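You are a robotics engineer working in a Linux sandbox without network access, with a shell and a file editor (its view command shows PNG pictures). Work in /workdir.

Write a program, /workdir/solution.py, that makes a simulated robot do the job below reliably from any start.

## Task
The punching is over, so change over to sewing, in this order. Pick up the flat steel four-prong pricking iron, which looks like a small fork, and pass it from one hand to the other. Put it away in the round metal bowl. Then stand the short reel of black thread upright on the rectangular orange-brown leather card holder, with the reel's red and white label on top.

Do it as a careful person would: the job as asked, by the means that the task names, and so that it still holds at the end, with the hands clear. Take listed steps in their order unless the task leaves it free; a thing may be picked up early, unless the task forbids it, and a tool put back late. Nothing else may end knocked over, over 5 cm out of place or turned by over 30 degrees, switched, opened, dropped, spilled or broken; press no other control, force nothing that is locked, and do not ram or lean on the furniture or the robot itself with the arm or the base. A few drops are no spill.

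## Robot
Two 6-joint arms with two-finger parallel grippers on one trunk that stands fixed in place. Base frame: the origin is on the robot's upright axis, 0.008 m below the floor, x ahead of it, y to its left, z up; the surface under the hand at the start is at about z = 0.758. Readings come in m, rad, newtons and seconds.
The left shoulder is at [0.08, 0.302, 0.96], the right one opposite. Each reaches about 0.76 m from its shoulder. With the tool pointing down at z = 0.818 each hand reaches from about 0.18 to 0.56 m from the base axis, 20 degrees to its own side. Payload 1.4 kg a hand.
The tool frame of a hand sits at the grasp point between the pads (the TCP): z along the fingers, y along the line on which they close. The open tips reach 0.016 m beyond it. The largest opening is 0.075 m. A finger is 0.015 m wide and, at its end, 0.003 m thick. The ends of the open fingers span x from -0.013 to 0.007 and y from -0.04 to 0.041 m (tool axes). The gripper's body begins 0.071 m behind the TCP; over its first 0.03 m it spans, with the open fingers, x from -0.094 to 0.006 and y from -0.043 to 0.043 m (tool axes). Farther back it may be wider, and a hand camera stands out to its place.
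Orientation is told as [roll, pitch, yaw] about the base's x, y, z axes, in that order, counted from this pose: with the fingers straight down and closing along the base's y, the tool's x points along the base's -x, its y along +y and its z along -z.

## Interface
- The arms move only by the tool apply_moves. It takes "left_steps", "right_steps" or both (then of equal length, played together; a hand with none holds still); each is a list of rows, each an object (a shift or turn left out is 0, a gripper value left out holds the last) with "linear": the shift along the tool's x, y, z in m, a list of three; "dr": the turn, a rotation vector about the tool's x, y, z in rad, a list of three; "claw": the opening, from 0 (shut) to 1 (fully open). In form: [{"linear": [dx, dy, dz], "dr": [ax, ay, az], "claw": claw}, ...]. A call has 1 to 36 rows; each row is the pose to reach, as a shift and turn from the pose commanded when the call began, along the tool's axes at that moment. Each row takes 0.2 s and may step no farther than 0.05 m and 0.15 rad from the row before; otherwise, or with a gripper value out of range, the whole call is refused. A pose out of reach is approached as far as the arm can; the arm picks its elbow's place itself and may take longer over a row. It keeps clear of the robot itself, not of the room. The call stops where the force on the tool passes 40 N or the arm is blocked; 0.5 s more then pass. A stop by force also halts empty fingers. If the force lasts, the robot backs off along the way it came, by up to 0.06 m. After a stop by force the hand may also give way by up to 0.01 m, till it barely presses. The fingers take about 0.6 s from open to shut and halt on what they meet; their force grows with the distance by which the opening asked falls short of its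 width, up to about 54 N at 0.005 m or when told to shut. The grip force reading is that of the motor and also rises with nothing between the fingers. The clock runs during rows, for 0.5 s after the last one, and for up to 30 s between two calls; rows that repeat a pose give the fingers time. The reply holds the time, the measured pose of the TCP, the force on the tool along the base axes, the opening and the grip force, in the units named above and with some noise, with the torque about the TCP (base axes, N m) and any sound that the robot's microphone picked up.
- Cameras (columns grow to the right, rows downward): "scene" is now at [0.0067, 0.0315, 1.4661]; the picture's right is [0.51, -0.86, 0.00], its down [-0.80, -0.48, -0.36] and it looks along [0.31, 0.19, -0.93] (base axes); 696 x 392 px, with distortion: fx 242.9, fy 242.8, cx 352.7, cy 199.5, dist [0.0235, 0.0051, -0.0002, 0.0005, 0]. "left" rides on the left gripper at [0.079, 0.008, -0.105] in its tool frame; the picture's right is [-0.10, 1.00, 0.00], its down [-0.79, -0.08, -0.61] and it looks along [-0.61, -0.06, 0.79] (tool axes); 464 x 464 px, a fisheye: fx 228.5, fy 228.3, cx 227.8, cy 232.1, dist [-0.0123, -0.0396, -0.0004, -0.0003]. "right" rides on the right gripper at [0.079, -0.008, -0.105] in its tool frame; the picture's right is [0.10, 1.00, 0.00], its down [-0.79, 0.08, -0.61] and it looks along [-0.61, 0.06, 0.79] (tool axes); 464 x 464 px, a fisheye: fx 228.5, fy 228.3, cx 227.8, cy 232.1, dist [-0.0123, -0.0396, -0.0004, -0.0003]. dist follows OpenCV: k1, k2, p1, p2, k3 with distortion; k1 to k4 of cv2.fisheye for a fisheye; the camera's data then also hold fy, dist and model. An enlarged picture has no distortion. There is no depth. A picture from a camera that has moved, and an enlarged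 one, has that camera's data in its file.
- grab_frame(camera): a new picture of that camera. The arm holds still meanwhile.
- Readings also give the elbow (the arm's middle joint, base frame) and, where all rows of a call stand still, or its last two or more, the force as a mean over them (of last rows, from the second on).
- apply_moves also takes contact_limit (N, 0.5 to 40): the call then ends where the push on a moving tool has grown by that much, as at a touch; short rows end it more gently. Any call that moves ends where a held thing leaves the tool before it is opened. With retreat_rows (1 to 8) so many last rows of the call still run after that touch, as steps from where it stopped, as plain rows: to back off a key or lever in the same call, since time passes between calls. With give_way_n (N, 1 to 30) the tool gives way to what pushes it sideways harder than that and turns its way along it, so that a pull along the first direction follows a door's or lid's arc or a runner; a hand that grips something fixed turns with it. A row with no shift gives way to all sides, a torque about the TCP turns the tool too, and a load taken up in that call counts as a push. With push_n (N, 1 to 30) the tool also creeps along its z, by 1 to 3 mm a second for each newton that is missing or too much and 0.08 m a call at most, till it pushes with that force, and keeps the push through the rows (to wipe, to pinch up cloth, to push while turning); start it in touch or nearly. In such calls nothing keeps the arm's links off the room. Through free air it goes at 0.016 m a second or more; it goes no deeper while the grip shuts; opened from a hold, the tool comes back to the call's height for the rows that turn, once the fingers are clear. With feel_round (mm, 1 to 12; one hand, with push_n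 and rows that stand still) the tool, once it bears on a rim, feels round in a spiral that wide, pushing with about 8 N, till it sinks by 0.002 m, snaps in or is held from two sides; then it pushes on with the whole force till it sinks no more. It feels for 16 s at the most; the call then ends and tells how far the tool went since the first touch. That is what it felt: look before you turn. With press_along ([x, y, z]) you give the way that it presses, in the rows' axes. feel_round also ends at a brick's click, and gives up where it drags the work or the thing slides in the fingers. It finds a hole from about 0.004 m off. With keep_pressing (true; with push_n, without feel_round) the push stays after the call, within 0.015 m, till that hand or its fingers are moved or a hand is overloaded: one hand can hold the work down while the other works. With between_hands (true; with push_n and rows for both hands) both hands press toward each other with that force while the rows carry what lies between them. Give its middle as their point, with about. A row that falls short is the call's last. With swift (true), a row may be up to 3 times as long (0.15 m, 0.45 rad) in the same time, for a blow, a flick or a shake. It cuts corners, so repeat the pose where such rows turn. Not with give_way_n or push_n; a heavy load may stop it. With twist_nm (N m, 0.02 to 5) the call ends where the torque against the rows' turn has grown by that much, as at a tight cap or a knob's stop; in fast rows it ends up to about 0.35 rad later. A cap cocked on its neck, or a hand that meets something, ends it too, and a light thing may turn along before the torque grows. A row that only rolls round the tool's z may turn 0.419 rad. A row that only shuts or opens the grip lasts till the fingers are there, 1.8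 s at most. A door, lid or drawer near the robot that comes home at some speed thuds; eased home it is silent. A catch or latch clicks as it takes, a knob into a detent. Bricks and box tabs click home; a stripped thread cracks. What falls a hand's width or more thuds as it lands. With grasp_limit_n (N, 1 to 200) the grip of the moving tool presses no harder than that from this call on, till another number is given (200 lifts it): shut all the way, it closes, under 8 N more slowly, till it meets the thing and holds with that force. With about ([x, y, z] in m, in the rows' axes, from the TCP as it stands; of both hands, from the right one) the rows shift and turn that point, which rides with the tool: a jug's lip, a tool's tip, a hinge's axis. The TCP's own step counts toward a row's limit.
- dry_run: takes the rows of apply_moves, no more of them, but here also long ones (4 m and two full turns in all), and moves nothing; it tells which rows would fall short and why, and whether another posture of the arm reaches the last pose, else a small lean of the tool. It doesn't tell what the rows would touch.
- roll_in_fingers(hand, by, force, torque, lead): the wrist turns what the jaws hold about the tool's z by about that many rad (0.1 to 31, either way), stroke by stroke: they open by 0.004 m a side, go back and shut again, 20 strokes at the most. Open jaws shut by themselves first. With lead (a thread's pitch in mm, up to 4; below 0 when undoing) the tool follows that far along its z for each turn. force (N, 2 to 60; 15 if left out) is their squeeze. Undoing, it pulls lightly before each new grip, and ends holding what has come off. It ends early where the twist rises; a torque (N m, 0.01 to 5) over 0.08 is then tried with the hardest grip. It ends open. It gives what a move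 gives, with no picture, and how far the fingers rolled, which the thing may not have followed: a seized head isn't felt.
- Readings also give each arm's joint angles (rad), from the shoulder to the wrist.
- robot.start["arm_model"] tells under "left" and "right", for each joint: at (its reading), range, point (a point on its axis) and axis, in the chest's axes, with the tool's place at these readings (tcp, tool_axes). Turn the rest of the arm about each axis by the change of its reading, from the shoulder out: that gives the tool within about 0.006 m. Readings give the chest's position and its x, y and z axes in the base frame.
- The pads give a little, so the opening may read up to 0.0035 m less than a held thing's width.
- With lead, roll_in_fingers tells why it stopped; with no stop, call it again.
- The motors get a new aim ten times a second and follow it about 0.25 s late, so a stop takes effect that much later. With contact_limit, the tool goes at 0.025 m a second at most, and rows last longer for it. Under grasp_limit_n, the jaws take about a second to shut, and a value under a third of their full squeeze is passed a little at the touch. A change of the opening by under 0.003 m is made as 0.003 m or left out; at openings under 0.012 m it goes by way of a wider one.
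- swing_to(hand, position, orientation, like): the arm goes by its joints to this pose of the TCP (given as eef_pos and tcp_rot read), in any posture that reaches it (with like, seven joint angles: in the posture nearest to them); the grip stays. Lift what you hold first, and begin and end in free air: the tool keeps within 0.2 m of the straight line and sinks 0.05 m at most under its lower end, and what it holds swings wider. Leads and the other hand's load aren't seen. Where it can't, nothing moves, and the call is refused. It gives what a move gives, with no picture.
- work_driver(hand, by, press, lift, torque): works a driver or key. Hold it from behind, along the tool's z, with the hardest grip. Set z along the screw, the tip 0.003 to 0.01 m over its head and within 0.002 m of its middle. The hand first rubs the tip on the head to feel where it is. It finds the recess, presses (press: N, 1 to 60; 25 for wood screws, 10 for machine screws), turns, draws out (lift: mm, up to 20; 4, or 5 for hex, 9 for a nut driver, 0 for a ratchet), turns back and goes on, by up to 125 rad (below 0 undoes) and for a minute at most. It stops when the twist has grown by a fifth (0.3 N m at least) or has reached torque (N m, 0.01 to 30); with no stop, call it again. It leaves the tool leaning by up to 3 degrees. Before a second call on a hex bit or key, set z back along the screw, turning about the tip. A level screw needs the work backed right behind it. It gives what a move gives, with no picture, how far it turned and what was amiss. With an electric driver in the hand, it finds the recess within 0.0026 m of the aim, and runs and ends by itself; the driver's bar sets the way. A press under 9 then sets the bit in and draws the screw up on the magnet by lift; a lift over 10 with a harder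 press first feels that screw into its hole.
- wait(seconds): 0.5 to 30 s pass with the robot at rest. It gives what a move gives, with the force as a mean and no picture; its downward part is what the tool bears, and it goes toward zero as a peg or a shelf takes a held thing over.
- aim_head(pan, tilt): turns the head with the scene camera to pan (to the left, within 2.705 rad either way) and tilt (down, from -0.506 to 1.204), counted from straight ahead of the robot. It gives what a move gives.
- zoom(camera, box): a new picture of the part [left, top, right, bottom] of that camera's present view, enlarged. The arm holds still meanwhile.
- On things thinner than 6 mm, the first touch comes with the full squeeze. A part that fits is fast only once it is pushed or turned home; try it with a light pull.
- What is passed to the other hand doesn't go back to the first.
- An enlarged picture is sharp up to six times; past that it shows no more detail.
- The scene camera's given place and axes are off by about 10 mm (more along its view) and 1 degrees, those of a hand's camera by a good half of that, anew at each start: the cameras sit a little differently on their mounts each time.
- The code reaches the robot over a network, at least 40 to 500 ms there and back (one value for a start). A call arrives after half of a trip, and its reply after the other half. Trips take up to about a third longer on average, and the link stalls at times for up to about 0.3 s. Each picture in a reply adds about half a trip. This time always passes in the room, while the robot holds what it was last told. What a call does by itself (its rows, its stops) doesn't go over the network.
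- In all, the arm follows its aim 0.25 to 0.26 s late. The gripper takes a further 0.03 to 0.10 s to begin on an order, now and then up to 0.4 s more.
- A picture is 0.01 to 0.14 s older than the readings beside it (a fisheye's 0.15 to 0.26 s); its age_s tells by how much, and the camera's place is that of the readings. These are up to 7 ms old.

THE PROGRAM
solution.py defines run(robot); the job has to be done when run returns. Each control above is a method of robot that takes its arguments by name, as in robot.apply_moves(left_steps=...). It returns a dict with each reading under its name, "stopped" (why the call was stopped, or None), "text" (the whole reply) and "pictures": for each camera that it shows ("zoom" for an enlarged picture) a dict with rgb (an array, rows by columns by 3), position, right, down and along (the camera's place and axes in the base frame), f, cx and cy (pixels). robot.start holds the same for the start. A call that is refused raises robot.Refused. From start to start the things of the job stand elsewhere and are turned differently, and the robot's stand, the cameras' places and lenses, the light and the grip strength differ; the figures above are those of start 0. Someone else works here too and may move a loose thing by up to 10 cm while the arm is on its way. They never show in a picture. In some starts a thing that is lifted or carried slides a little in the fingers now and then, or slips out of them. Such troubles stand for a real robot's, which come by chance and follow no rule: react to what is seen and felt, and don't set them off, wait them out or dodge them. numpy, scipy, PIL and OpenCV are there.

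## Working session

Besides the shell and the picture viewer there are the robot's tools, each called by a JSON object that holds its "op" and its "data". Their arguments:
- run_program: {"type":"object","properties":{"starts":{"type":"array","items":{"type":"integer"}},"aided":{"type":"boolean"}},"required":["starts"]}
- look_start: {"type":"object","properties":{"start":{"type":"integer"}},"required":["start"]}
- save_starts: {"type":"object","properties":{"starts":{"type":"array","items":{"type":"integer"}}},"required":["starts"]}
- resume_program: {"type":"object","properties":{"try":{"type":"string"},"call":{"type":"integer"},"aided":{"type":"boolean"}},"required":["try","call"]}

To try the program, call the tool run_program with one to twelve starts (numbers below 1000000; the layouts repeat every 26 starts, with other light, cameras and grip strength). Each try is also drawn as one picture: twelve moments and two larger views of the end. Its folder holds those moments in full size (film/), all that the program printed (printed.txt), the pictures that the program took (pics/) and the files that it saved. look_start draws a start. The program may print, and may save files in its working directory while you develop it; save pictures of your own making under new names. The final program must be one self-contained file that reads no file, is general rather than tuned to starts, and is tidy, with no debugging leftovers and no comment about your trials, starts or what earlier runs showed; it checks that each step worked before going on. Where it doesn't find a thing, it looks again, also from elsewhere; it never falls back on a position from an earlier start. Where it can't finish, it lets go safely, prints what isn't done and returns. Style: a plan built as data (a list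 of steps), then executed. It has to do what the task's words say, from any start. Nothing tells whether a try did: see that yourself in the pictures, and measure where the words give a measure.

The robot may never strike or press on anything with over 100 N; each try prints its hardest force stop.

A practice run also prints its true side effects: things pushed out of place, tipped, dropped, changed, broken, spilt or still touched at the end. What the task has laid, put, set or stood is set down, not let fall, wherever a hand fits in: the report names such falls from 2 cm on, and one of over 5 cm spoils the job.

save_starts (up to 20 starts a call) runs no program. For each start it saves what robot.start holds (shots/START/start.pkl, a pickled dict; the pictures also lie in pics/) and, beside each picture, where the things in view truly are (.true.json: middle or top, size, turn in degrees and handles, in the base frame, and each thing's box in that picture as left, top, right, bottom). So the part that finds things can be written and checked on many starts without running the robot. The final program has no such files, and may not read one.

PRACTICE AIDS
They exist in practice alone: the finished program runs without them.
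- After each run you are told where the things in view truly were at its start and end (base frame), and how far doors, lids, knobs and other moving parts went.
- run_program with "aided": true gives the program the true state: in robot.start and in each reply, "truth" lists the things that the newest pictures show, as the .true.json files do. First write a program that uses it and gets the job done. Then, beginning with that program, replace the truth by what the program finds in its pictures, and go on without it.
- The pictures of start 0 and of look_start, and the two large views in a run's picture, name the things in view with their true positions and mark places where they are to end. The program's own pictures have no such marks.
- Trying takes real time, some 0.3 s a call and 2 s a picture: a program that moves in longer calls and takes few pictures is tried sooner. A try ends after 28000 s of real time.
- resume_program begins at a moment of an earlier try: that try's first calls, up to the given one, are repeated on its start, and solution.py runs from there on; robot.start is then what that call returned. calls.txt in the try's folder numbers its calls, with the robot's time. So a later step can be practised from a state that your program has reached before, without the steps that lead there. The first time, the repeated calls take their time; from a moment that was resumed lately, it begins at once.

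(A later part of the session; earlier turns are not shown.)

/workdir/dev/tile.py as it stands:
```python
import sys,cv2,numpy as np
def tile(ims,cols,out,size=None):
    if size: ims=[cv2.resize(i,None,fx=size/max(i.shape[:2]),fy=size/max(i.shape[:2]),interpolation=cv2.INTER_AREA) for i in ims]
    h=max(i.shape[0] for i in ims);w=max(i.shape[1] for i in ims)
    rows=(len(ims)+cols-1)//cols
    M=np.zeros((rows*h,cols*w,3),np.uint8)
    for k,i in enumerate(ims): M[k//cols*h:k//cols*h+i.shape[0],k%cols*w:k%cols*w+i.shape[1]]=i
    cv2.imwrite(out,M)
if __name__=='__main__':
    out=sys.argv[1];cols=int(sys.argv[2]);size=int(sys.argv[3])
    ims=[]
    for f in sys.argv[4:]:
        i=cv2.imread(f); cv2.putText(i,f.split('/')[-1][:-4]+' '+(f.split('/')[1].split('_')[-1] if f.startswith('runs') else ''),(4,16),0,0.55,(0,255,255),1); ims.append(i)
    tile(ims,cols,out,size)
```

```bash
cd /workdir && sed -n 1,420p src/c_job.py
```

```text
# ---------------------------------------------------------------- the job

Kind = namedtuple("Kind", "find height radius")
KINDS = {"iron": Kind(find_iron, IRON_THICKNESS, IRON_LENGTH / 2),
         "bowl": Kind(find_bowl, BOWL_HEIGHT, BOWL_RADIUS),
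         "reel": Kind(find_reel, REEL_HEIGHT, REEL_RADIUS),
         "holder": Kind(find_holder, HOLDER_HEIGHT, np.linalg.norm(HOLDER_HALF))}

# What a hand holds: the thing's point and axis in the tool's frame, and the opening at which it was taken.
Load = namedtuple("Load", "hand name point axis width")
Option = namedtuple("Option", "cost pose")

TIP_SEAT = np.array([0.001, 0.0, FINGER_END - IRON_THICKNESS])  # the iron's top, pinched off the table
PAD_SEAT = np.array([-0.003, 0.0, 0.0])  # the middle of the pads
PASS_SEAT = np.array([-0.003, 0.0, 0.003])  # the iron in the hand that takes it over
IN_JAWS = np.array([1.0, 0.0, 1.0])  # shutting the jaws centres a thing between them
IRON_OPENING, PASS_OPENING, BOWL_OPENING, REEL_OPENING = 0.034, 0.04, 0.02, 0.066
HOVER = 0.08
UNFIT = 100.0  # from this cost on, a pose will not do


def cheapest(options):
    return min(options, key=lambda option: option[0])


class Job:
    def __init__(self, robot):
        self.rig = Rig(robot)
        self.table = NOMINAL_TABLE
        self.things = {}
        self.load = None
        self.taker = None  # the hand that the iron has been passed to
        self.stowed = False
        self.meetings = 0

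    # ---- room to move

    def clearance(self, pose, opening, ignore=None):
        """The hand's least distance from the table, the bowl and the reel; fingers may go down to the table."""
        parts = [carried(pose, part) for part in hand_parts(opening)]
        points = np.vstack(parts)
        room = np.vstack(parts[2:])[:, 2].min() - self.table
        for name in {"bowl", "reel"} - {ignore}:
            offsets = points - self.things[name].point
            beside = np.linalg.norm(offsets[:, :2], axis=1) - KINDS[name].radius
            room = min(room, np.maximum(beside, offsets[:, 2]).min())
        return room

    def strain(self, hand, pose, opening, ignore=None):
        """A cost that grows near the arm's limits and near things."""
        slack = min(self.rig.arms[hand].slack(raised(pose, height)) for height in (0.0, 0.02))
        if slack < 0.03:
            return UNFIT * (2 - slack)
        room = self.clearance(pose, opening, ignore)
        return UNFIT * (room < 0.004) + 30 * max(0.3 - slack, 0) ** 2 + 6000 * max(0.028 - room, 0) ** 2

    def easiest(self, hand, options, opening, ignore=None):
        """The best option with its strain added; a hand that is nearly there is not turned without need."""
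        now = self.rig.pose(hand)
        return cheapest(Option(cost + self.strain(hand, pose, opening, ignore)
                               + 4 * max(swing(now, pose) - 0.1, 0) * (np.linalg.norm(pose.p - now.p) < 0.1), pose)
                        for cost, pose in options)

    def crowding(self, spot):
        """A cost for the things that lie near a place on the table."""
        gaps = [np.linalg.norm((thing.point - spot)[:2]) - KINDS[name].radius
                for name, thing in self.things.items() if name != self.load.name]
        return sum(200 * max(0.08 - gap, 0) ** 2 for gap in gaps)

    def free_spots(self):
        """Places on the table in front of the robot, each with its cost."""
        for x, y in itertools.product((0.33, 0.37, 0.41), np.arange(-0.2, 0.21, 0.05)):
            spot = np.array([x, y, self.table])
            yield abs(y) + self.crowding(spot), spot

    def above(self, hand, pose, height):
        """The pose raised, and drawn in as far as the arm's reach asks for."""
        arm, pose = self.rig.arms[hand], raised(pose, height)
        poses = [Pose(pose.p - back * heading(arm.bearing(pose.p)), pose.R) for back in np.arange(0, 0.08, 0.003)]
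        return next((p for p in poses if arm.slack(p) > 0.05), pose)

    def rise(self, hand, height=HOVER + FINGER_END):
        pose = self.rig.pose(hand)
        if pose.p[2] < self.table + height - 0.012:
            self.rig.reach({hand: self.above(hand, pose, self.table + height - pose.p[2])}, 0.012, pace=0.7)

    def back_out(self, hand):
        pose = self.rig.pose(hand)
        self.rig.reach({hand: Pose(carried(pose, np.array([0.0, 0.0, -0.05])), pose.R)}, 0.012, pace=0.6)

    def travel(self, hand, goal):
        """Go to a pose, over the things if it is far."""
        now = self.rig.pose(hand)
        if np.linalg.norm((goal.p - now.p)[:2]) > 0.025 or swing(now, goal) > 0.2:
            self.rise(hand)
        self.rig.reach({hand: goal}, 0.015, pace=0.7 if self.load else 1.0)

    def empty_hands(self):
        return [hand for hand in HANDS if not self.load or self.load.hand != hand]

    def park(self):
        """Take the empty hands out to the sides."""
        goals = {hand: Pose(np.array([0.27, 0.43 * SIDE[hand], 0.98]), attitude(0.0)) for hand in self.empty_hands()}
        goals = {hand: goal for hand, goal in goals.items() if np.linalg.norm(goal.p - self.rig.pose(hand).p) > 0.03}
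        for hand in goals:
            self.rise(hand)
        if goals:
            self.rig.reach(goals, 0.03)

    # ---- what is held

    def check_load(self):
        load = self.load
        if load and self.rig.opening(load.hand) < 0.4 * load.width:
            self.load = None
            raise Setback(f"the {load.name} has slipped out of the {load.hand} hand")

    def free_end(self):
        """The way along the held iron toward the camera's side, and how far the fingers sit that way."""
        way = self.load.axis * np.sign(self.load.axis[0])
        return way, (TIP_SEAT - self.load.point) @ way

    def iron_sections(self):
        """Corners of the cross-sections of the iron, held by its edges, from its free end inward."""
        load, (way, gripped), sections = self.load, self.free_end(), []
        for place in np.linspace(IRON_LENGTH / 2, gripped + 0.015, 9):
            along = IRON_LENGTH / 2 + place * way @ load.axis
            wide = np.interp(along, *IRON_OUTLINE) * JAW_LINE
            thick = np.interp(along, *IRON_PROFILE) * np.cross(way, JAW_LINE)
            sections.append([load.point + place * way + a * wide + b * thick
                             for a, b in itertools.product((-0.5, 0.5), repeat=2)])
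        return carried(self.rig.pose(load.hand), np.array(sections))

    def load_points(self):
        """Points round the held thing, in the tool's frame."""
        name, point, axis = self.load[1:4]
        ends, radius = (np.array([-0.5, 0.5]) * IRON_LENGTH, 0.007) if name == "iron" else ((-REEL_HEIGHT, 0.0), REEL_RADIUS)
        across = np.array([JAW_LINE, unit(np.cross(axis, JAW_LINE))])
        return np.vstack([point + end * axis + radius * ring(8) @ across for end in np.linspace(*ends, 4)])

    # ---- looking

    def hand_view(self, hand, *held):
        """A hand camera's picture, with what the hand and any held points hide marked."""
        view, pose = self.rig.picture(hand), self.rig.pose(hand)
        rows, columns = np.indices(view.clear.shape)
        view.clear[np.hypot(rows - rows.mean(), columns - columns.mean()) > 0.48 * len(rows)] = 0
        for part in (*hand_parts(self.rig.opening(hand))[:3], *held):
            view.clear[silhouette(view, carried(pose, part), 0.02)] = 0
        return view

    def glance(self, hand, name):
        """Look for a thing with a hand's camera, where it was and round about."""
        view = self.hand_view(hand, self.load_points()) if self.load else self.hand_view(hand)
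        kind = KINDS[name]
        seen = kind.find(view, self.things[name].point, kind.radius + 0.15)
        if seen:
            self.things[name] = seen = kind.find(view, seen.point, kind.radius + 0.035) or seen
            self.table = seen.point[2] - kind.height
        return seen

    def lookouts(self):
        """Batches of views of the table, each with the middle of its part: from the head, then from the hands."""
        for pan in (0.0, 0.3, -0.3):
            self.rig.aim_head(pan, 1.05)
            overview, batch = self.rig.picture("scene"), []
            for y in (-0.15, 0.2):
                middle = np.array([0.47, y + pan / 2, self.table])
                corners = middle + np.array(list(itertools.product((-0.29, 0.29), (-0.29, 0.29), [0.0])))
                pixels = np.clip(overview.project(corners), 0, overview.rgb.shape[1::-1])
                batch.append((self.rig.enlarged("scene", [*pixels.min(axis=0), *pixels.max(axis=0)]), middle))
            yield batch
        for hand in self.empty_hands():
            for x, y in ((0.36, 0.25), (0.52, 0.25), (0.52, 0.05), (0.36, 0.05))[:2 if self.load else 4]:
                middle = np.array([x, y * SIDE[hand], self.table])
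                self.travel(hand, Pose(middle + 0.2 * UP, attitude(self.rig.arms[hand].bearing(middle), 0.55)))
                yield [(self.hand_view(hand), middle)]
            self.park()

    def from_afar(self, name, view, middle):
        """A thing in a distant view, put at its height above the table, since its size tells little there."""
        height = self.table + KINDS[name].height
        seen = KINDS[name].find(view, np.array([*middle[:2], height]), 0.29)
        if not seen:
            return None
        sight = seen.point - view.origin
        return seen._replace(point=view.origin + sight * (height - view.origin[2]) / sight[2])

    def survey(self, names):
        """Find things anywhere on the table."""
        missing = set(names)
        self.park()
        for batch in self.lookouts():
            for name in sorted(missing):
                seen = best_of(filter(None, [self.from_afar(name, *lookout) for lookout in batch]), 0.0)
                if seen:
                    self.things[name] = seen
                    missing.remove(name)
            if not missing:
                return self.park()
        raise Setback("cannot find the " + " or the ".join(sorted(missing)))

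    def look_again(self, hand, name):
        """Find a thing that has gone from the hand's view. Tells whether it is still where it was."""
        earlier = self.things[name].point
        self.rise(hand, 0.14)
        if not self.glance(hand, name):
            self.survey([name])
        return np.linalg.norm((self.things[name].point - earlier)[:2]) < 0.012

    def close_in(self, hand, name, plan, heights):
        """Come down over a thing in stages, looking at each. Gives the planned pose after the last look."""
        for _ in range(5):
            goal = plan().pose
            self.travel(hand, self.above(hand, goal, heights[0]))
            for stage, height in enumerate((*heights[1:], None)):
                self.check_load()
                if not self.glance(hand, name):
                    if self.look_again(hand, name) and stage:
                        heights = heights[:stage]
                    break
                earlier, (cost, goal) = goal, plan()
                if cost >= UNFIT:
                    raise OutOfReach(f"the {hand} hand has no way to the {name}")
                aside = np.linalg.norm((goal.p - earlier.p)[:2])
                if aside > (0.012 if height is None else 0.025) or swing(earlier, goal) > 0.35:
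                    break
                if height is None:
                    return goal
                self.rig.approach(hand, self.above(hand, goal, height), within=0.003)
        raise Setback(f"the hand does not come to rest over the {name}")

    # ---- getting ready

    def calibrate_cameras(self):
        pending = list(HANDS)
        for yaw, lean in ((0.0, 1.2), (-0.4, 1.3), (0.4, 1.3)):
            self.rig.move({hand: Pose(np.array([0.42, 0.33 * SIDE[hand], 1.0]), attitude(yaw * SIDE[hand], lean))
                           for hand in pending})
            self.rig.play({hand: [{"claw": 1.0}] * 2 for hand in pending})
            for hand in list(pending):
                view = self.rig.enlarged(hand, [140, 100, 320, 280])
                shift = find_camera_shift(view, self.rig.pose(hand), self.rig.opening(hand))
                if shift is not None:
                    self.rig.camera_shift[hand] = self.rig.camera_shift[hand] + shift
                    pending.remove(hand)
            if not pending:
                return

    def find_things(self):
        self.stowed = bool(self.taker) and self.iron_in_bowl()
        if not self.stowed:
            self.survey(KINDS)

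    # ---- the iron

    def iron_grasp(self, hand):
        """Where to pinch the iron's handle; before the pass, a long end is left free on the camera's side."""
        iron, options = self.things["iron"], []
        for way, offset, cost in ((-iron.axis, 0.032, 0.0), (iron.axis, 0.010, 0.3)):
            target = iron.point + (0.0 if self.taker else offset) * way
            for lean, roll in itertools.product(np.arange(-0.15, 0.6, 0.05), (0.0, -0.12, 0.12, -0.24, 0.24)):
                pose = placing(TIP_SEAT, target, attitude(np.arctan2(way[1], way[0]), lean, roll))
                options.append(Option(cost + 3 * abs(lean) + 8 * abs(roll), pose))
        return self.easiest(hand, options, IRON_OPENING)

    def pick_iron(self):
        rig, bowl = self.rig, self.things["bowl"].point
        hand = self.taker or min(HANDS, key=lambda giver: self.iron_grasp(giver).cost
                                 + 20 * np.linalg.norm(bowl - rig.arms[OTHER[giver]].base))
        rig.grip(hand, IRON_OPENING)
        goal = self.close_in(hand, "iron", lambda: self.iron_grasp(hand), (HOVER, 0.03))
        rig.approach(hand, raised(goal, 0.008))
        if not rig.lower_to_touch(hand, goal.p[2] - 0.03):
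            raise Setback("the fingers do not meet the table")
        pose, meant = rig.pose(hand), self.things["iron"]
        self.table = carried(pose, np.vstack(hand_parts(rig.opening(hand))))[:, 2].min()
        near = np.array([*meant.point[:2], self.table + IRON_THICKNESS])
        iron = find_iron(self.hand_view(hand), near, 0.09, by_size=False)
        if not iron or np.linalg.norm(iron.point - near) > 0.015 or abs(iron.axis @ meant.axis) < 0.95:
            raise Setback("the iron is not between the fingers")
        width = rig.grip(hand, 0.0, grasp_limit_n=200)
        if not 0.003 < width < 0.016:
            raise Setback("the fingers have missed the iron")
        middle = iron.point - IRON_THICKNESS / 2 * UP
        self.load = Load(hand, "iron", (middle - pose.p) @ pose.R * IN_JAWS, unit(meant.axis @ pose.R * IN_JAWS), width)
        self.rise(hand)
        self.look_at_iron()

    def look_at_iron(self):
        """See how far the iron has slid along the fingers that pinch its edges."""
        self.check_load()
        load = self.load
        seen = find_held_iron(self.rig.picture(load.hand), self.iron_sections(), 0.02)
        if seen:
            slide = seen.point @ self.rig.pose(load.hand).R @ load.axis
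            self.load = load._replace(point=load.point + slide * load.axis)

    def offered_point(self):
        """The point of the held iron that the other hand is to take, in the holding tool's frame."""
        way, gripped = self.free_end()
        return self.load.point + max(gripped + 0.04, 0.0) * way

    def meeting(self):
        """Poses of the giving and the taking hand, at right angles, and the way in which the taker closes in.

        The table is to be bare under the iron and behind it as the taker sees it. Each new try faces another way.
        """
        giver, way = self.load.hand, self.free_end()[0]
        side, options = -SIDE[giver], []
        frame = attitude((0.0, 0.25, -0.25)[self.meetings % 3], 0.0, 0.7 * side)
        self.meetings += 1
        for cost, spot in self.free_spots():
            give = placing(self.offered_point(), spot + 0.09 * UP, frame @ turn("y", np.arctan2(way[2], way[0])))
            take = placing(PASS_SEAT, spot + 0.09 * UP, frame @ turn("x", side * np.pi / 2) @ turn("y", -0.44))
            sight = take.R @ [-0.5, 0.0, 1.0]
            cost += 0.3 * self.crowding(spot - 0.07 * sight / sight[2])
            cost += self.strain(giver, give, PASS_OPENING) + self.strain(OTHER[giver], take, PASS_OPENING)
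            options.append((cost, give, take, -side * frame[:, 1]))
        return cheapest(options)[1:]

    def straddle(self, taker, R, inward):
        """Bring the taker's open fingers round the offered iron, guided by the cameras of both hands.

        Gives how far the iron is, for the taker, from where the giver's readings put it.
        """
        rig, giver = self.rig, self.load.hand
        give, iron, empty = rig.pose(giver), self.iron_sections(), rig.picture(giver)
        target, offset = carried(give, self.offered_point()), np.zeros(3)
        for stage, gap in enumerate((0.035, 0.0, 0.0, 0.0, 0.0)):
            if stage < 2:
                seen = find_held_iron(rig.picture(taker), iron + offset, 0.012 if stage else 0.032)
                if not seen and not stage:
                    raise Setback(f"the {taker} hand does not see the offered iron")
                offset += seen.point if seen else 0.0
            if stage > 0:
                fingers = [carried(rig.pose(taker), part) - offset for part in hand_parts(rig.opening(taker))[:2]]
                offset -= find_fingers(empty, self.hand_view(giver), fingers[::int(SIDE[taker])], iron, R.T[[0, 2]])
            if stage > 1 and np.linalg.norm(target + offset - carried(rig.pose(taker), PASS_SEAT)) < 0.002 * stage:
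                return offset
            goal = placing(PASS_SEAT, target + offset - gap * inward, R)
            rig.approach(taker, goal, unit(goal.p - rig.pose(taker).p))
            self.check_load()
            if np.linalg.norm(rig.pose(giver).p - give.p) > 0.005:
                raise Setback("the hands have brushed each other")
        raise Setback(f"the {taker} hand does not get its fingers round the iron")

    def pass_iron(self):
        rig, giver, taker = self.rig, self.load.hand, OTHER[self.load.hand]
        give, take, inward = self.meeting()
        rig.grip(taker, PASS_OPENING)
        self.travel(giver, give)
        self.travel(taker, Pose(take.p - 0.09 * inward, take.R))
        self.look_at_iron()
        offset = self.straddle(taker, take.R, inward)
        width = rig.grip(taker, 0.0, grasp_limit_n=200)
        if not 0.002 < width < 0.009:
            raise Setback(f"the {taker} hand has missed the iron")
        give, take = rig.pose(giver), rig.pose(taker)
        self.load = Load(taker, "iron", (carried(give, self.load.point) + offset - take.p) @ take.R * IN_JAWS,
                         unit(give.R @ self.load.axis @ take.R * IN_JAWS), width)
        self.taker = taker
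        rig.grip(giver, 0.026)
        self.back_out(giver)
        self.park()
        self.check_load()

    def bowl_pose(self):
        """Where to let the iron go: just clear of the bowl, sloping as it will lie in it."""
        load, rim, options = self.load, self.things["bowl"].point, []
        ahead = self.rig.arms[load.hand].bearing(rim)
        for aside, lean in itertools.product((0.0, -0.3, 0.3, -0.6, 0.6), np.arange(-0.3, 0.75, 0.03)):
            R = attitude(ahead + aside, lean)
            axis = R @ load.axis
            pose = placing(load.point, rim + 0.035 * axis[2] * axis * [1, 1, 0] - 0.003 * UP, R)
            options.append(Option(abs(aside) + abs(lean) + 8 * abs(abs(axis[2]) - 0.26), pose))
        return self.easiest(load.hand, options, BOWL_OPENING, "bowl")

    def stow_iron(self):
        rig, hand = self.rig, self.load.hand
        goal = self.close_in(hand, "bowl", self.bowl_pose, (0.06, 0.03, 0.012))
        rig.move({hand: goal}, pace=0.5)
        self.check_load()
        rig.grip(hand, BOWL_OPENING)
        self.load = None
        self.rise(hand, 0.11)

    def iron_in_bowl(self):
        """Look into the bowl with the taker's camera, if need be from several sides."""
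        hand = self.taker
        self.rig.grip(hand, FULL_OPENING)
        for aside, lean in ((0.0, 0.2), (0.5, 0.1), (-0.5, 0.4)):
            rim = self.things["bowl"].point
            pose = Pose(rim, attitude(self.rig.arms[hand].bearing(rim) + aside, lean))
            self.travel(hand, self.above(hand, pose, HOVER))
            view = self.hand_view(hand)
            seen = find_bowl(view, rim, 0.2)
            self.things["bowl"] = seen or self.things["bowl"]
            if seen and bar_in_bowl(view, seen.point) > 0.07:
                return True
        return False

    def check_iron(self):
        self.stowed = self.iron_in_bowl()
        if not self.stowed:
            raise Setback("the iron is not in the bowl")

    # ---- the reel

    def reel_pose(self, hand, top, lean, seat=PAD_SEAT):
        """The best way round to have the middle of an upright reel's top at a point."""
        ahead = self.rig.arms[hand].bearing(top)
        options = [Option(0.5 * abs(aside), placing(seat, top, attitude(ahead + aside, lean)))
                   for aside in np.arange(-1.2, 1.21, 0.15)]
        return self.easiest(hand, options, REEL_OPENING, "reel")

    def holder_pose(self, hand, lean, seat=PAD_SEAT):
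        """Where to stand the reel: in the holder's middle, or a little short of it at the end of the reach."""
```

```bash
cd /workdir && sed -n 421,900p src/c_job.py; cat dev/spy.py
```

```text
        middle, options = self.things["holder"].point + REEL_HEIGHT * UP, []
        for short in (0.0, 0.006, 0.012):
            top = middle - short * heading(self.rig.arms[hand].bearing(middle))
            cost, pose = self.reel_pose(hand, top, lean, seat)
            options.append(Option(cost + 80 * short, pose))
        return cheapest(options)

    def pick_reel(self):
        rig = self.rig
        self.survey(["reel", "holder"])
        _, hand, lean = min((self.reel_pose(hand, self.things["reel"].point, lean).cost + 2 * abs(lean - 0.4)
                             + min(self.holder_pose(hand, lean).cost, UNFIT / 2), hand, lean)
                            for hand in HANDS for lean in np.arange(0.1, 0.85, 0.06))
        rig.grip(hand, REEL_OPENING)
        rig.approach(hand, self.close_in(hand, "reel", lambda: self.reel_pose(hand, self.things["reel"].point, lean),
                                         (HOVER, 0.035, 0.01)))
        pose = rig.pose(hand)
        width = rig.grip(hand, 0.0, grasp_limit_n=30)
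        if not 0.025 < width < 0.038:
            raise Setback("the fingers have missed the reel")
        self.load = Load(hand, "reel", (self.things["reel"].point - pose.p) @ pose.R * IN_JAWS, UP @ pose.R, width)
        self.rise(hand)
        self.look_at_reel()

    def look_at_reel(self):
        """See where the reel's label is in the fingers."""
        self.check_load()
        load, pose = self.load, self.rig.pose(self.load.hand)
        seen = find_reel(self.rig.picture(load.hand), carried(pose, load.point), 0.05)
        if seen:
            self.load = load._replace(point=(seen.point - pose.p) @ pose.R * IN_JAWS)

    def set_down(self):
        """Lower the held thing until it rests, let go and lift the hand off."""
        rig, load = self.rig, self.load
        if not rig.lower_to_touch(load.hand, self.table - 0.01):
            raise Setback(f"the {load.name} does not come to rest")
        self.check_load()
        rig.grip(load.hand, load.width + 0.03)
        self.load = None
        self.rise(load.hand, 0.11)

    def stand_reel(self):
        hand, lean, seat = self.load.hand, np.arcsin(-self.load.axis[0]), self.load.point
        try:
            goal = self.close_in(hand, "holder", lambda: self.holder_pose(hand, lean, seat), (0.06, 0.035, 0.018))
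        except OutOfReach:
            self.let_go()
            raise
        self.rig.approach(hand, raised(goal, 0.01))
        self.set_down()

    def check_reel(self):
        self.survey(["reel", "holder"])
        holder = self.things["holder"]
        offset = (self.things["reel"].point - holder.point) @ np.column_stack([holder.axis, np.cross(UP, holder.axis)])
        if (np.abs(offset) > HOLDER_HALF - REEL_RADIUS).any():
            raise Setback("the reel does not stand well within the holder")

    # ---- after a setback

    def recover(self):
        """Find out whether anything is still held, and open the empty hands and draw them back."""
        self.rig.settle()
        if self.load and self.rig.opening(self.load.hand) < 0.4 * self.load.width:
            self.load = None
        for hand in self.empty_hands():
            if self.rig.pose(hand).p[2] < self.table + 0.15:
                self.rig.grip(hand, self.rig.opening(hand) + 0.02)
                self.back_out(hand)
        self.park()

    def let_go(self):
        """Set down whatever is held on a free place."""
        load = self.load
        if load:
            way = self.free_end()[0] if load.name == "iron" else np.cross(load.axis, JAW_LINE)
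            lean, options = -np.arctan2(way[2], way[0]), []
            for cost, spot in self.free_spots():
                R = attitude(self.rig.arms[load.hand].bearing(spot), lean)
                options.append(Option(cost, placing(load.point, spot + KINDS[load.name].height * UP, R)))
            goal = self.easiest(load.hand, options, load.width + 0.03, load.name).pose
            self.travel(load.hand, self.above(load.hand, goal, HOVER))
            self.set_down()
        self.park()


# ---------------------------------------------------------------- the plan

# needed: whether there is still something for the step to do. back: how many steps to go back after a setback.
Step = namedtuple("Step", "aim do needed back", defaults=(lambda job: True, 0))
PLAN = [
    Step("calibrate the hands' cameras", Job.calibrate_cameras),
    Step("find the things", Job.find_things, lambda job: not job.load),
    Step("pick up the pricking iron", Job.pick_iron, lambda job: not (job.load or job.stowed), back=1),
    Step("pass the iron to the other hand", Job.pass_iron, lambda job: not job.taker, back=2),
    Step("put the iron in the bowl", Job.stow_iron, lambda job: not job.stowed, back=3),
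    Step("see the iron lie in the bowl", Job.check_iron, lambda job: not job.stowed, back=4),
    Step("pick up the reel", Job.pick_reel, lambda job: not job.load),
    Step("stand the reel on the card holder", Job.stand_reel, back=1),
    Step("clear the hands and see the reel stand", Job.check_reel, back=2),
]
TRIES = 5


def run(robot):
    job, index, setbacks, shaken = Job(robot), 0, Counter(), False
    while index < len(PLAN) and max(setbacks.values(), default=0) < TRIES:
        step = PLAN[index]
        try:
            if shaken:
                job.recover()
            shaken = False
            if step.needed(job):
                step.do(job)
            index += 1
        except (Setback, robot.Refused) as trouble:
            print(f"Trying to {step.aim}: {trouble}.")
            setbacks[step.aim] += 1
            index -= 0 if shaken else step.back
            shaken = True
    if index < len(PLAN):
        try:
            job.recover()
            job.let_go()
        except (Setback, robot.Refused) as trouble:
            print(f"Trying to let go: {trouble}.")
        print("Not done: " + "; ".join(step.aim for step in PLAN[index:] if step.needed(job)) + ".")


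# ======== practice-only logging wrapper
import pickle as _pk, traceback as _tb
_N={'four-prong pricking iron':'iron','thread reel':'reel','metal bowl':'bowl','leather card holder':'holder'}
_T={}; _OUT=[]; _EV=[]
def _say(*a): _OUT.append('[%d] '%(len(SPY.log)-1)+' '.join(str(x) for x in a))
def _mm(v): return (np.asarray(v)*1e3).round(1).tolist()
class _Spy:
    def __init__(s,r):
        s._r=r; s.start=r.start; s.Refused=r.Refused; s.log=[('start',{},r.start)]
    def __getattr__(s,n):
        f=getattr(s._r,n)
        def g(**k):
            try: o=f(**k)
            except s.Refused as e: _say('REFUSED',n,e); raise
            s.log.append((n,k,o))
            t=o.get('truth') or []
            if o.get('pictures'):
                for x in (t['things'] if isinstance(t,dict) else t):
                    if 'centre' in x and x['name'] in _N: _T[_N[x['name']]]=dict(x,at=len(s.log)-1)
            if o.get('stopped'): _say('STOPPED',o['stopped'])
            ex=[l for l in o['text'].split('\n') if not l.startswith(('left_','right_','time','chest','head','left joints','right joints','taken','stopped','stops so')) and 'of its own' not in l]
            if ex: _say('TEXT',ex)
            return o
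        return g
def _top(n): return np.array([*_T[n]['centre'][:2],_T[n]['foot_top_z'][1]])
def _wrap(cls,name,after):
    if not hasattr(cls,name): return
    f=getattr(cls,name)
    def g(self,*a,**k):
        r=f(self,*a,**k)
        try: after(self,r,*a,**k)
        except Exception: _say('spy error',_tb.format_exc()[-300:])
        return r
    setattr(cls,name,g)
def _gl(j,r,hand,name,*a,**k):
    p=j.rig.pose(hand)
    _say('glance',hand,name,'MISS' if r is None else ('at',_mm(r.point),'local',_mm((r.point-p.p)@p.R),'score',round(float(r.score),2)),('err',_mm(r.point-_top(name))) if r is not None and name in _T else '')
def _probe(j,tag,hand):
    j.hand_view(hand); _state(j,tag)
def _state(j,tag):
    l=j.load; n=l.name if l else 'iron'; s=''
    if l:
        p=j.rig.pose(l.hand); a=p.R@l.axis
        s=('believe',_mm(p.p+p.R@l.point),round(np.degrees(np.arctan2(a[1],a[0]))),round(np.degrees(np.arcsin(a[2]))),'local',_mm(l.point))
    _say(tag,'w',[j.rig.opening(h) for h in HANDS],s,('true',n,_T[n]['centre'],_T[n]['yaw'],_T[n]['tilt'],_T[n]['foot_top_z'],_T[n]['at']) if n in _T else '')
Job.probe=_probe
_wrap(Job,'glance',_gl)
_J=[]
_wrap(Job,'__init__',lambda j,r,*a:_J.append(j))
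_wrap(Job,'look_at_iron',lambda j,r:_state(j,'load'));_wrap(Job,'look_at_reel',lambda j,r:_state(j,'load'))
_wrap(Job,'straddle',lambda j,r,t,*a:_say('offset',_mm(r@j.rig.pose(t).R),'seat',_mm((carried(j.rig.pose(j.load.hand),j.offered_point())+r-j.rig.pose(t).p)@j.rig.pose(t).R),'giver',_mm(j.rig.pose(j.load.hand).p)))
_fh=find_held_iron
def find_held_iron(*a,**k):
    r=_fh(*a,**k); _say('  held','MISS' if r is None else (_mm(r.point),round(r.score,2))); return r
_ff=find_fingers
def find_fingers(*a,**k):
    r=_ff(*a,**k); _say('  fingers',_mm(a[4]@r)); return r
_bb=bar_in_bowl
def bar_in_bowl(*a,**k):
    r=_bb(*a,**k); _say('  bar',round(r,2)); return r
_wrap(Rig,'picture',lambda g,r,hand:_ev(_J[0],hand))
_ev=(lambda j,hand:_EV.append((len(SPY.log)-1,hand,dict(table=j.table,things={n:tuple(s) for n,s in j.things.items()},load=tuple(j.load) if j.load else None,shift=dict(j.rig.camera_shift),reading={k:v for k,v in j.rig.reading.items() if k!='pictures'}))))
_wrap(Job,'survey',lambda j,r,names,*a,**k:_say('survey',{n:(_mm(j.things[n].point-(_top(n) if n in _T else 0)),round(float(j.things[n].score),2)) for n in names}))
_wrap(Rig,'lower_to_touch',lambda g,r,hand,*a,**k:_say('touch',r,_mm(g.pose(hand).p),g.reading[hand+'_force']))
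_wrap(Rig,'grip',lambda g,r,hand,w,**k:_say('grip',hand,w,'->',r,g.reading[hand+'_finger_force']) if w==0 else None)
_wrap(Rig,'approach',lambda g,r,hand,goal,*a,**k:_say('  approach off',_mm(g.pose(hand).p-goal.p)) if np.linalg.norm(g.pose(hand).p-goal.p)>0.004 else None)
def _step(f):
    def g(j):
        _say('==',f.__name__,j.rig.reading['time'])
        try: f(j)
        except Setback as e: _say('SETBACK',e); raise
        finally:
            if f.__name__=='calibrate_cameras': _say({h:_mm(j.rig.camera_shift[h]) for h in HANDS})
            elif j.load and f.__name__=='pass_iron': _state(j,'  end')
    return g
if 'PLAN' in globals(): PLAN=[s._replace(do=_step(s.do)) for s in PLAN]
_run=run
def run(robot):
    global SPY
    SPY=_Spy(robot)
    try: _run(SPY)
    except Exception: print(_tb.format_exc()); raise
    finally:
        _pk.dump(SPY.log,open('log.pkl','wb')); _pk.dump(_EV,open('ev.pkl','wb')); open('trace.txt','w').write('\n'.join(_OUT).replace("'",'')+'\n')
```

```bash
cd /workdir && cat runs/011_start14/trace.txt | cut -c1-260; cat runs/011_start14/printed.txt; ls runs/011_start14; cat dev/show.py dev/crop.py dev/lib.py dev/fing.py
```

```text
[0] == calibrate_cameras 0.0
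[4] {left: [0.6, 1.4, 6.0], right: [3.6, -1.2, 9.7]}
[4] == find_things 4.8
[9] survey {iron: ([9.7, -3.8, 14.5], 0.98), bowl: ([4.1, -5.5, 15.0], 0.77), reel: ([11.4, -5.5, 15.0], 1.0), holder: ([2.5, -3.9, 15.0], 0.96)}
[9] == pick_iron 10.1
[12] glance right iron (at, [443.3, -151.2, 744.4], local, [50.9, 10.0, 109.2], score, 0.96) (err, [-8.7, -5.2, -0.6])
[16] glance right iron (at, [451.1, -151.2, 739.3], local, [27.0, -3.2, 47.1], score, 0.94) (err, [-0.9, -5.2, -5.7])
[21] touch True [481.9, -139.3, 756.2] [-6.2, -1.4, 4.7]
[23] grip right 0.0 -> 0.0057 58.1
[24] STOPPED stopped in row 9 (right hand): the held thing left the tool; the commanded pose is now the measured one
[24] SETBACK the move was stopped (stopped in row 9 (right hand): the held thing left the tool; the commanded pose is now the measured one)
[28] == find_things 45.5
[32] survey {iron: ([17.8, -6.7, -0.3], 0.98), bowl: ([14.7, -4.8, 0.2], 0.8), reel: ([18.9, -6.8, 0.2], 1.0), holder: ([15.4, -3.5, 0.2], 0.96)}
[32] == pick_iron 46.6
[35] glance right iron (at, [436.9, -149.0, 745.3], local, [59.4, 16.0, 95.7], score, 0.96) (err, [-8.1, -5.0, 0.3])
[37] glance right iron (at, [439.9, -148.5, 739.5], local, [27.2, -1.0, 90.3], score, 0.96) (err, [-5.1, -4.5, -5.5])
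[41] glance right iron (at, [444.1, -149.3, 739.2], local, [27.4, -3.0, 43.6], score, 0.94) (err, [-0.9, -5.3, -5.8])
[46] touch True [476.0, -137.1, 756.1] [-6.6, -2.2, 6.1]
[48] grip right 0.0 -> 0.0061 58.2
[51]   held ([2.3, 0.8, 0.5], 0.89)
[51] load w [0.0749, 0.0057] (believe, [447.3, -145.5, 823.7], -160, 0, local, [31.8, -0.0, 13.8]) (true, iron, [0.444, -0.141, 0.824], 21.0, 1, [0.821, 0.826], 51)
[51] == pass_iron 76.2
[53] STOPPED stopped in row 16 (right hand): the held thing left the tool; the commanded pose is now the measured one
[53] SETBACK the move was stopped (stopped in row 16 (right hand): the held thing left the tool; the commanded pose is now the measured one)
[53]   end w [0.0399, 0.0] (believe, [349.9, -13.3, 830.4], -179, -1, local, [31.8, -0.0, 13.8]) (true, iron, [0.444, -0.141, 0.824], 21.0, 1, [0.821, 0.826], 51)
[57] == find_things 91.8
[61] survey {iron: ([15.1, -6.6, -0.4], 0.98), bowl: ([14.8, -4.8, 0.1], 0.8), reel: ([18.9, -6.7, 0.1], 1.0), holder: ([15.3, -3.6, 0.1], 0.97)}
[61] == pick_iron 93.0
[64] glance right iron (at, [374.9, 19.8, 744.6], local, [87.8, 0.3, 52.3], score, 0.88) (err, [-6.1, -11.2, -0.4])
[67] glance right iron (at, [389.0, 19.5, 731.0], local, [34.4, 0.8, 41.4], score, 0.95) (err, [8.0, -11.5, -14.0])
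[69] glance right iron (at, [386.3, 19.9, 732.0], local, [61.5, 4.6, 52.0], score, 0.95) (err, [5.3, -11.1, -13.0])
[73] glance right iron (at, [389.7, 21.1, 731.5], local, [41.2, 2.5, 22.3], score, 0.93) (err, [8.7, -9.9, -13.5])
[77] touch True [417.7, 20.7, 749.6] [-4.5, -4.7, 5.4]
[79] grip right 0.0 -> 0.0061 57.9
[82]   held ([6.6, -0.6, 7.6], 0.7)
[82] load w [0.0399, 0.0061] (believe, [393.4, 22.7, 813.2], 175, 0, local, [30.0, 0.0, -1.1]) (true, iron, [0.382, 0.034, 0.821], -5.0, 179, [0.818, 0.824], 82)
[82] == pass_iron 125.3
[86]   held MISS
[86] load w [0.0399, 0.0061] (believe, [341.4, 4.7, 824.6], -166, -1, local, [30.0, 0.0, -1.1]) (true, iron, [0.33, 0.008, 0.835], 16.0, 142, [0.827, 0.842], 86)
[88]   held ([8.0, -7.1, 19.1], 0.81)
[92]   held ([6.4, 10.6, 4.2], 0.82)
[93]   fingers [-27.0, 10.0]
[97] SETBACK the hands have brushed each other
[97]   end w [0.0399, 0.0061] (believe, [341.5, -0.8, 821.3], -166, 0, local, [30.0, 0.0, -1.1]) (true, iron, [0.333, 0.005, 0.834], 15.0, 142, [0.826, 0.841], 93)
[101] == pass_iron 158.3
[105]   held ([1.0, -1.4, 1.0], 0.72)
[105] load w [0.0399, 0.0061] (believe, [339.9, 2.5, 827.2], 166, 0, local, [29.0, 0.0, -0.4]) (true, iron, [0.327, 0.008, 0.842], -11.0, 137, [0.835, 0.848], 105)
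[107]   held ([-3.8, -13.3, 18.5], 0.94)
[111]   held ([7.3, 4.1, 3.3], 0.91)
[112]   fingers [-20.0, 1.0]
[117]   approach off [-4.8, -5.5, -7.3]
[117] SETBACK the hands have brushed each other
[117]   end w [0.0399, 0.0061] (believe, [335.6, -6.2, 818.7], 166, 0, local, [29.0, 0.0, -0.4]) (true, iron, [0.327, 0.008, 0.841], -11.0, 137, [0.835, 0.848], 112)
[121] == pass_iron 192.6
[126]   held MISS
[126] load w [0.0399, 0.0061] (believe, [342.4, 3.3, 824.6], -180, 0, local, [29.0, 0.0, -0.4]) (true, iron, [0.329, 0.008, 0.837], 3.0, 139, [0.829, 0.845], 126)
[128]   held ([-8.3, -17.9, 13.9], 0.91)
[132]   held ([16.0, 15.1, 8.5], 0.79)
[133]   fingers [-25.0, 1.0]
[136]   fingers [-9.0, -9.0]
[139]   fingers [-2.0, -6.0]
[142]   fingers [12.0, 18.0]
[145] SETBACK the left hand does not get its fingers round the iron
[145]   end w [0.0399, 0.0061] (believe, [345.8, 0.9, 824.2], 180, -1, local, [29.0, 0.0, -0.4]) (true, iron, [0.334, 0.003, 0.836], 1.0, 139, [0.828, 0.844], 142)
[149] == pass_iron 233.2
[153]   held ([0.8, -0.4, 0.5], 0.78)
[153] load w [0.0399, 0.0061] (believe, [334.8, 2.3, 820.0], -165, 1, local, [28.4, 0.0, -0.1]) (true, iron, [0.322, 0.005, 0.83], 17.0, 140, [0.823, 0.836], 153)
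[155]   held ([-4.6, -18.9, 12.9], 0.77)
[159]   held ([11.8, 19.6, 7.9], 0.86)
[160]   fingers [-27.0, 4.0]
[163]   fingers [-8.0, -11.0]
[164] TEXT ["left hand out of reach, approached as far as the arm can: row 3 (row 3: the arm would meet the robots body; short by 0.003 m and 0.0 rad)"]
[165] TEXT ["left hand out of reach, approached as far as the arm can: row 2 (row 2: the arm would meet the robots body; short by 0.005 m and 0.0 rad)"]
[166] TEXT ["left hand out of reach, approached as far as the arm can: row 2 (row 2: the arm would meet the robots body; short by 0.005 m and 0.0 rad)"]
[167] TEXT ["left hand out of reach, approached as far as the arm can: row 2 (row 2: the arm would meet the robots body; short by 0.004 m and 0.0 rad)"]
[167] SETBACK something holds the left hand back
[167]   end w [0.0399, 0.0061] (believe, [335.5, 1.7, 819.8], -166, 1, local, [28.4, 0.0, -0.1]) (true, iron, [0.322, 0.005, 0.83], 17.0, 140, [0.823, 0.836], 163)
[180] touch True [345.9, 76.8, 747.7] [-1.3, -1.4, 5.5]
Trying to pick up the pricking iron: the move was stopped (stopped in row 9 (right hand): the held thing left the tool; the commanded pose is now the measured one).
Trying to pass the iron to the other hand: the move was stopped (stopped in row 16 (right hand): the held thing left the tool; the commanded pose is now the measured one).
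Trying to pass the iron to the other hand: the hands have brushed each other.
Trying to pass the iron to the other hand: the hands have brushed each other.
Trying to pass the iron to the other hand: the left hand does not get its fingers round the iron.
Trying to pass the iron to the other hand: something holds the left hand back.
Not done: find the things; pick up the pricking iron; pass the iron to the other hand; put the iron in the bowl; see the iron lie in the bowl; pick up the reel; stand the reel on the card holder; clear the hands and see the reel stand.
calls.txt
ev.pkl
film
film.png
log.pkl
pics
printed.txt
solution.py
trace.txt
# usage: show.py run_dir cols size idx idx ...   (pictures by log index) ; or  show.py run_dir list a b
import pickle,cv2,numpy as np,sys
sys.path.insert(0,'/workdir/dev')
from tile import tile
L=pickle.load(open(sys.argv[1]+'/log.pkl','rb'))
if sys.argv[2]=='list':
    for i in range(int(sys.argv[3]),min(len(L),int(sys.argv[4]))):
        n,k,o=L[i]
        if n=='apply_moves':
            for h in('left','right'):
                if h+'_steps' in k:
                    r=k[h+'_steps'][-1]
                    print(i,o['time'],h[0],len(k[h+'_steps']),np.round(np.array(r.get('linear',0))*1e3,1),round(r.get('claw',-1),2),o[h+'_eef_pos'],o[h+'_tcp_rot'],o[h+'_force'],o[h+'_width'],o['stopped'] or '')
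        else: print(i,n,k)
else:
    ims=[]
    for i in map(int,sys.argv[4:]):
        p=list(L[i][2]['pictures'].values())[0]; im=p['rgb'][:,:,::-1].copy(); cv2.putText(im,f"{i} {L[i][1].get('camera')}",(4,16),0,0.55,(0,255,255),1); ims.append(im)
    tile(ims,int(sys.argv[2]),'/workdir/dev/v.png',int(sys.argv[3]))
# crop.py cols x0 y0 x1 y1 scale run:idx,idx ...
import pickle,cv2,numpy as np,sys
sys.path.insert(0,'/workdir/dev')
from tile import tile
cols,x0,y0,x1,y1=map(int,sys.argv[1:6]); sc=float(sys.argv[6]); ims=[]
for a in sys.argv[7:]:
    r,ii=a.split(':'); L=pickle.load(open(f'/workdir/runs/{r}/log.pkl','rb'))
    for i in map(int,ii.split(',')):
        p=list(L[i][2]['pictures'].values())[0]; im=cv2.resize(p['rgb'][y0:y1,x0:x1,::-1],None,fx=sc,fy=sc,interpolation=cv2.INTER_CUBIC)
        cv2.putText(im,f"{r.split('start')[1]}:{i} {L[i][1].get('camera')}",(4,16),0,0.5,(0,255,255),1); ims.append(im)
tile(ims,cols,'/workdir/dev/v.png')
import pickle,cv2,json,sys,glob,time,numpy as np
sys.path.insert(0,'/workdir/dev')
from tile import tile
for f in sorted(glob.glob('/workdir/src/*.py')): exec(compile(open(f).read(),f,'exec'))
np.set_printoptions(precision=1,suppress=True,linewidth=220)
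def things(t):
    t=t['things'] if isinstance(t,dict) else t
    N={'four-prong pricking iron':'iron','thread reel':'reel','metal bowl':'bowl','leather card holder':'holder'}
    return {N[x['name']]:x for x in t if 'centre' in x and x['name'] in N}
def shot(s):
    d=pickle.load(open(f'/workdir/shots/{s}/start.pkl','rb')); th={}
    for c in ['scene','left','right']: th.update(things(json.load(open(f'/workdir/shots/{s}/pics/000_{c}.true.json'))))
    return d,th
def top(x): return np.array([*x['centre'][:2],x['foot_top_z'][1]])
def pose_of(o,h): return Pose(np.array(o[h+'_eef_pos']),turn('xyz',o[h+'_tcp_rot'])@POINTING_DOWN)
def load(d): return pickle.load(open(d+'/log.pkl','rb'))
class _FakeRobot:
    def __init__(s,start): s.start=start; s.pic=None
    def grab_frame(s,camera): return s.pic
def replay(run,idx,L=None):
    """Job in the state in which it took the hand picture idx, and that hand."""
    L=L or load(run); E={i:(h,s) for i,h,s in pickle.load(open(run+'/ev.pkl','rb'))}
    h,s=E[idx]; r=_FakeRobot(L[0][2]); r.pic=L[idx][2]; j=Job(r)
    j.table=s['table']; j.things={n:Sighting(*v) for n,v in s['things'].items()}; j.load=Load(*s['load']) if s['load'] else None
    j.rig.camera_shift=s['shift']; j.rig.reading=s['reading']
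    return j,h
# replay every straddle of the given runs; draws evidence + fit
exec(open('/workdir/dev/lib.py').read())
import re
def sequences(run):
    seq=[];cur=None
    for l in open(run+'/trace.txt'):
        m=re.match(r'\[(\d+)\] +(\S+) ?(\S*)',l)
        if not m: continue
        i=int(m[1])
        if m[2]=='==': cur=[] if m[3]=='pass_iron' else None; seq.append(cur)
        elif cur is not None and m[2] in('held','fingers'): cur.append(i)
    return [s for s in seq if s and len(s)>3]
ims=[]
import sys as _s
EV={}
def prof(fr,ev,arg):
    if ev=='return' and fr.f_code.co_name=='find_fingers': EV['e']=fr.f_locals.get('evidence')
for run in sys.argv[2:]:
  L=load(run)
  for seq in sequences(run):
    j,h=replay(run,seq[1]-1,L); before=j.rig.picture(h); offset=np.zeros(3); iron=j.iron_sections(); giver=h; tk=OTHER[h]; out=[]
    for n,i in enumerate(seq[1:]):
        j,h=replay(run,i,L); v=j.hand_view(h); take=j.rig.pose(tk)
        if h==tk:
            r=find_held_iron(v,iron+offset,.012 if n else .032); offset=offset+(r.point if r else 0); out.append(f"T{(offset@take.R*1e3).round()}{r and round(r.score,2)}"); continue
        fing=[carried(take,p)-offset for p in hand_parts(j.rig.opening(tk))[:2]][::int(SIDE[tk])]
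        _s.setprofile(prof); sh=find_fingers(before,v,fing,iron,take.R.T[[0,2]]); _s.setprofile(None)
        out.append(f"G{((offset-sh)@take.R*1e3).round()}")
        im=(255*(v.rgb[...,::-1]/255)**.6).astype(np.uint8); e=EV['e']; e=cv2.cvtColor((128+e/np.abs(e).max()*127).astype(np.uint8),cv2.COLOR_GRAY2BGR)
        for f in fing:
            hull=cv2.convexHull(v.project(f+sh).round().astype(np.int32)); cv2.polylines(e,[hull],True,(0,0,255),1); cv2.polylines(im,[hull],True,(0,200,0),1)
        cv2.putText(im,f'{run.split("start")[1]}:{i}',(144,66),0,.45,(0,255,255)); ims.append(np.vstack([im[50:260,140:370],e[50:260,140:370]]))
    print(run,*out)
tile(ims,int(sys.argv[1]),'/workdir/dev/v.png')
```

```bash
cd /workdir && python3 dev/crop.py 4 130 60 350 280 2 011_start14:22,47,51,78,82,86,88,92,93,105,107,111 && cat runs/011_start14/calls.txt | sed -n 20,28p; ls runs/011_start14/film
```

```text
20 30.0 s apply_moves
21 31.8 s apply_moves
22 31.9 s grab_frame
23 33.4 s apply_moves
24 36.0 s apply_moves
25 37.6 s wait
26 39.0 s apply_moves
27 41.7 s apply_moves
28 45.5 s apply_moves
00_0s.png
01_10s.png
02_33s.png
03_47s.png
04_72s.png
05_92s.png
06_114s.png
07_136s.png
08_173s.png
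09_204s.png
10_256s.png
11_298s.png
```

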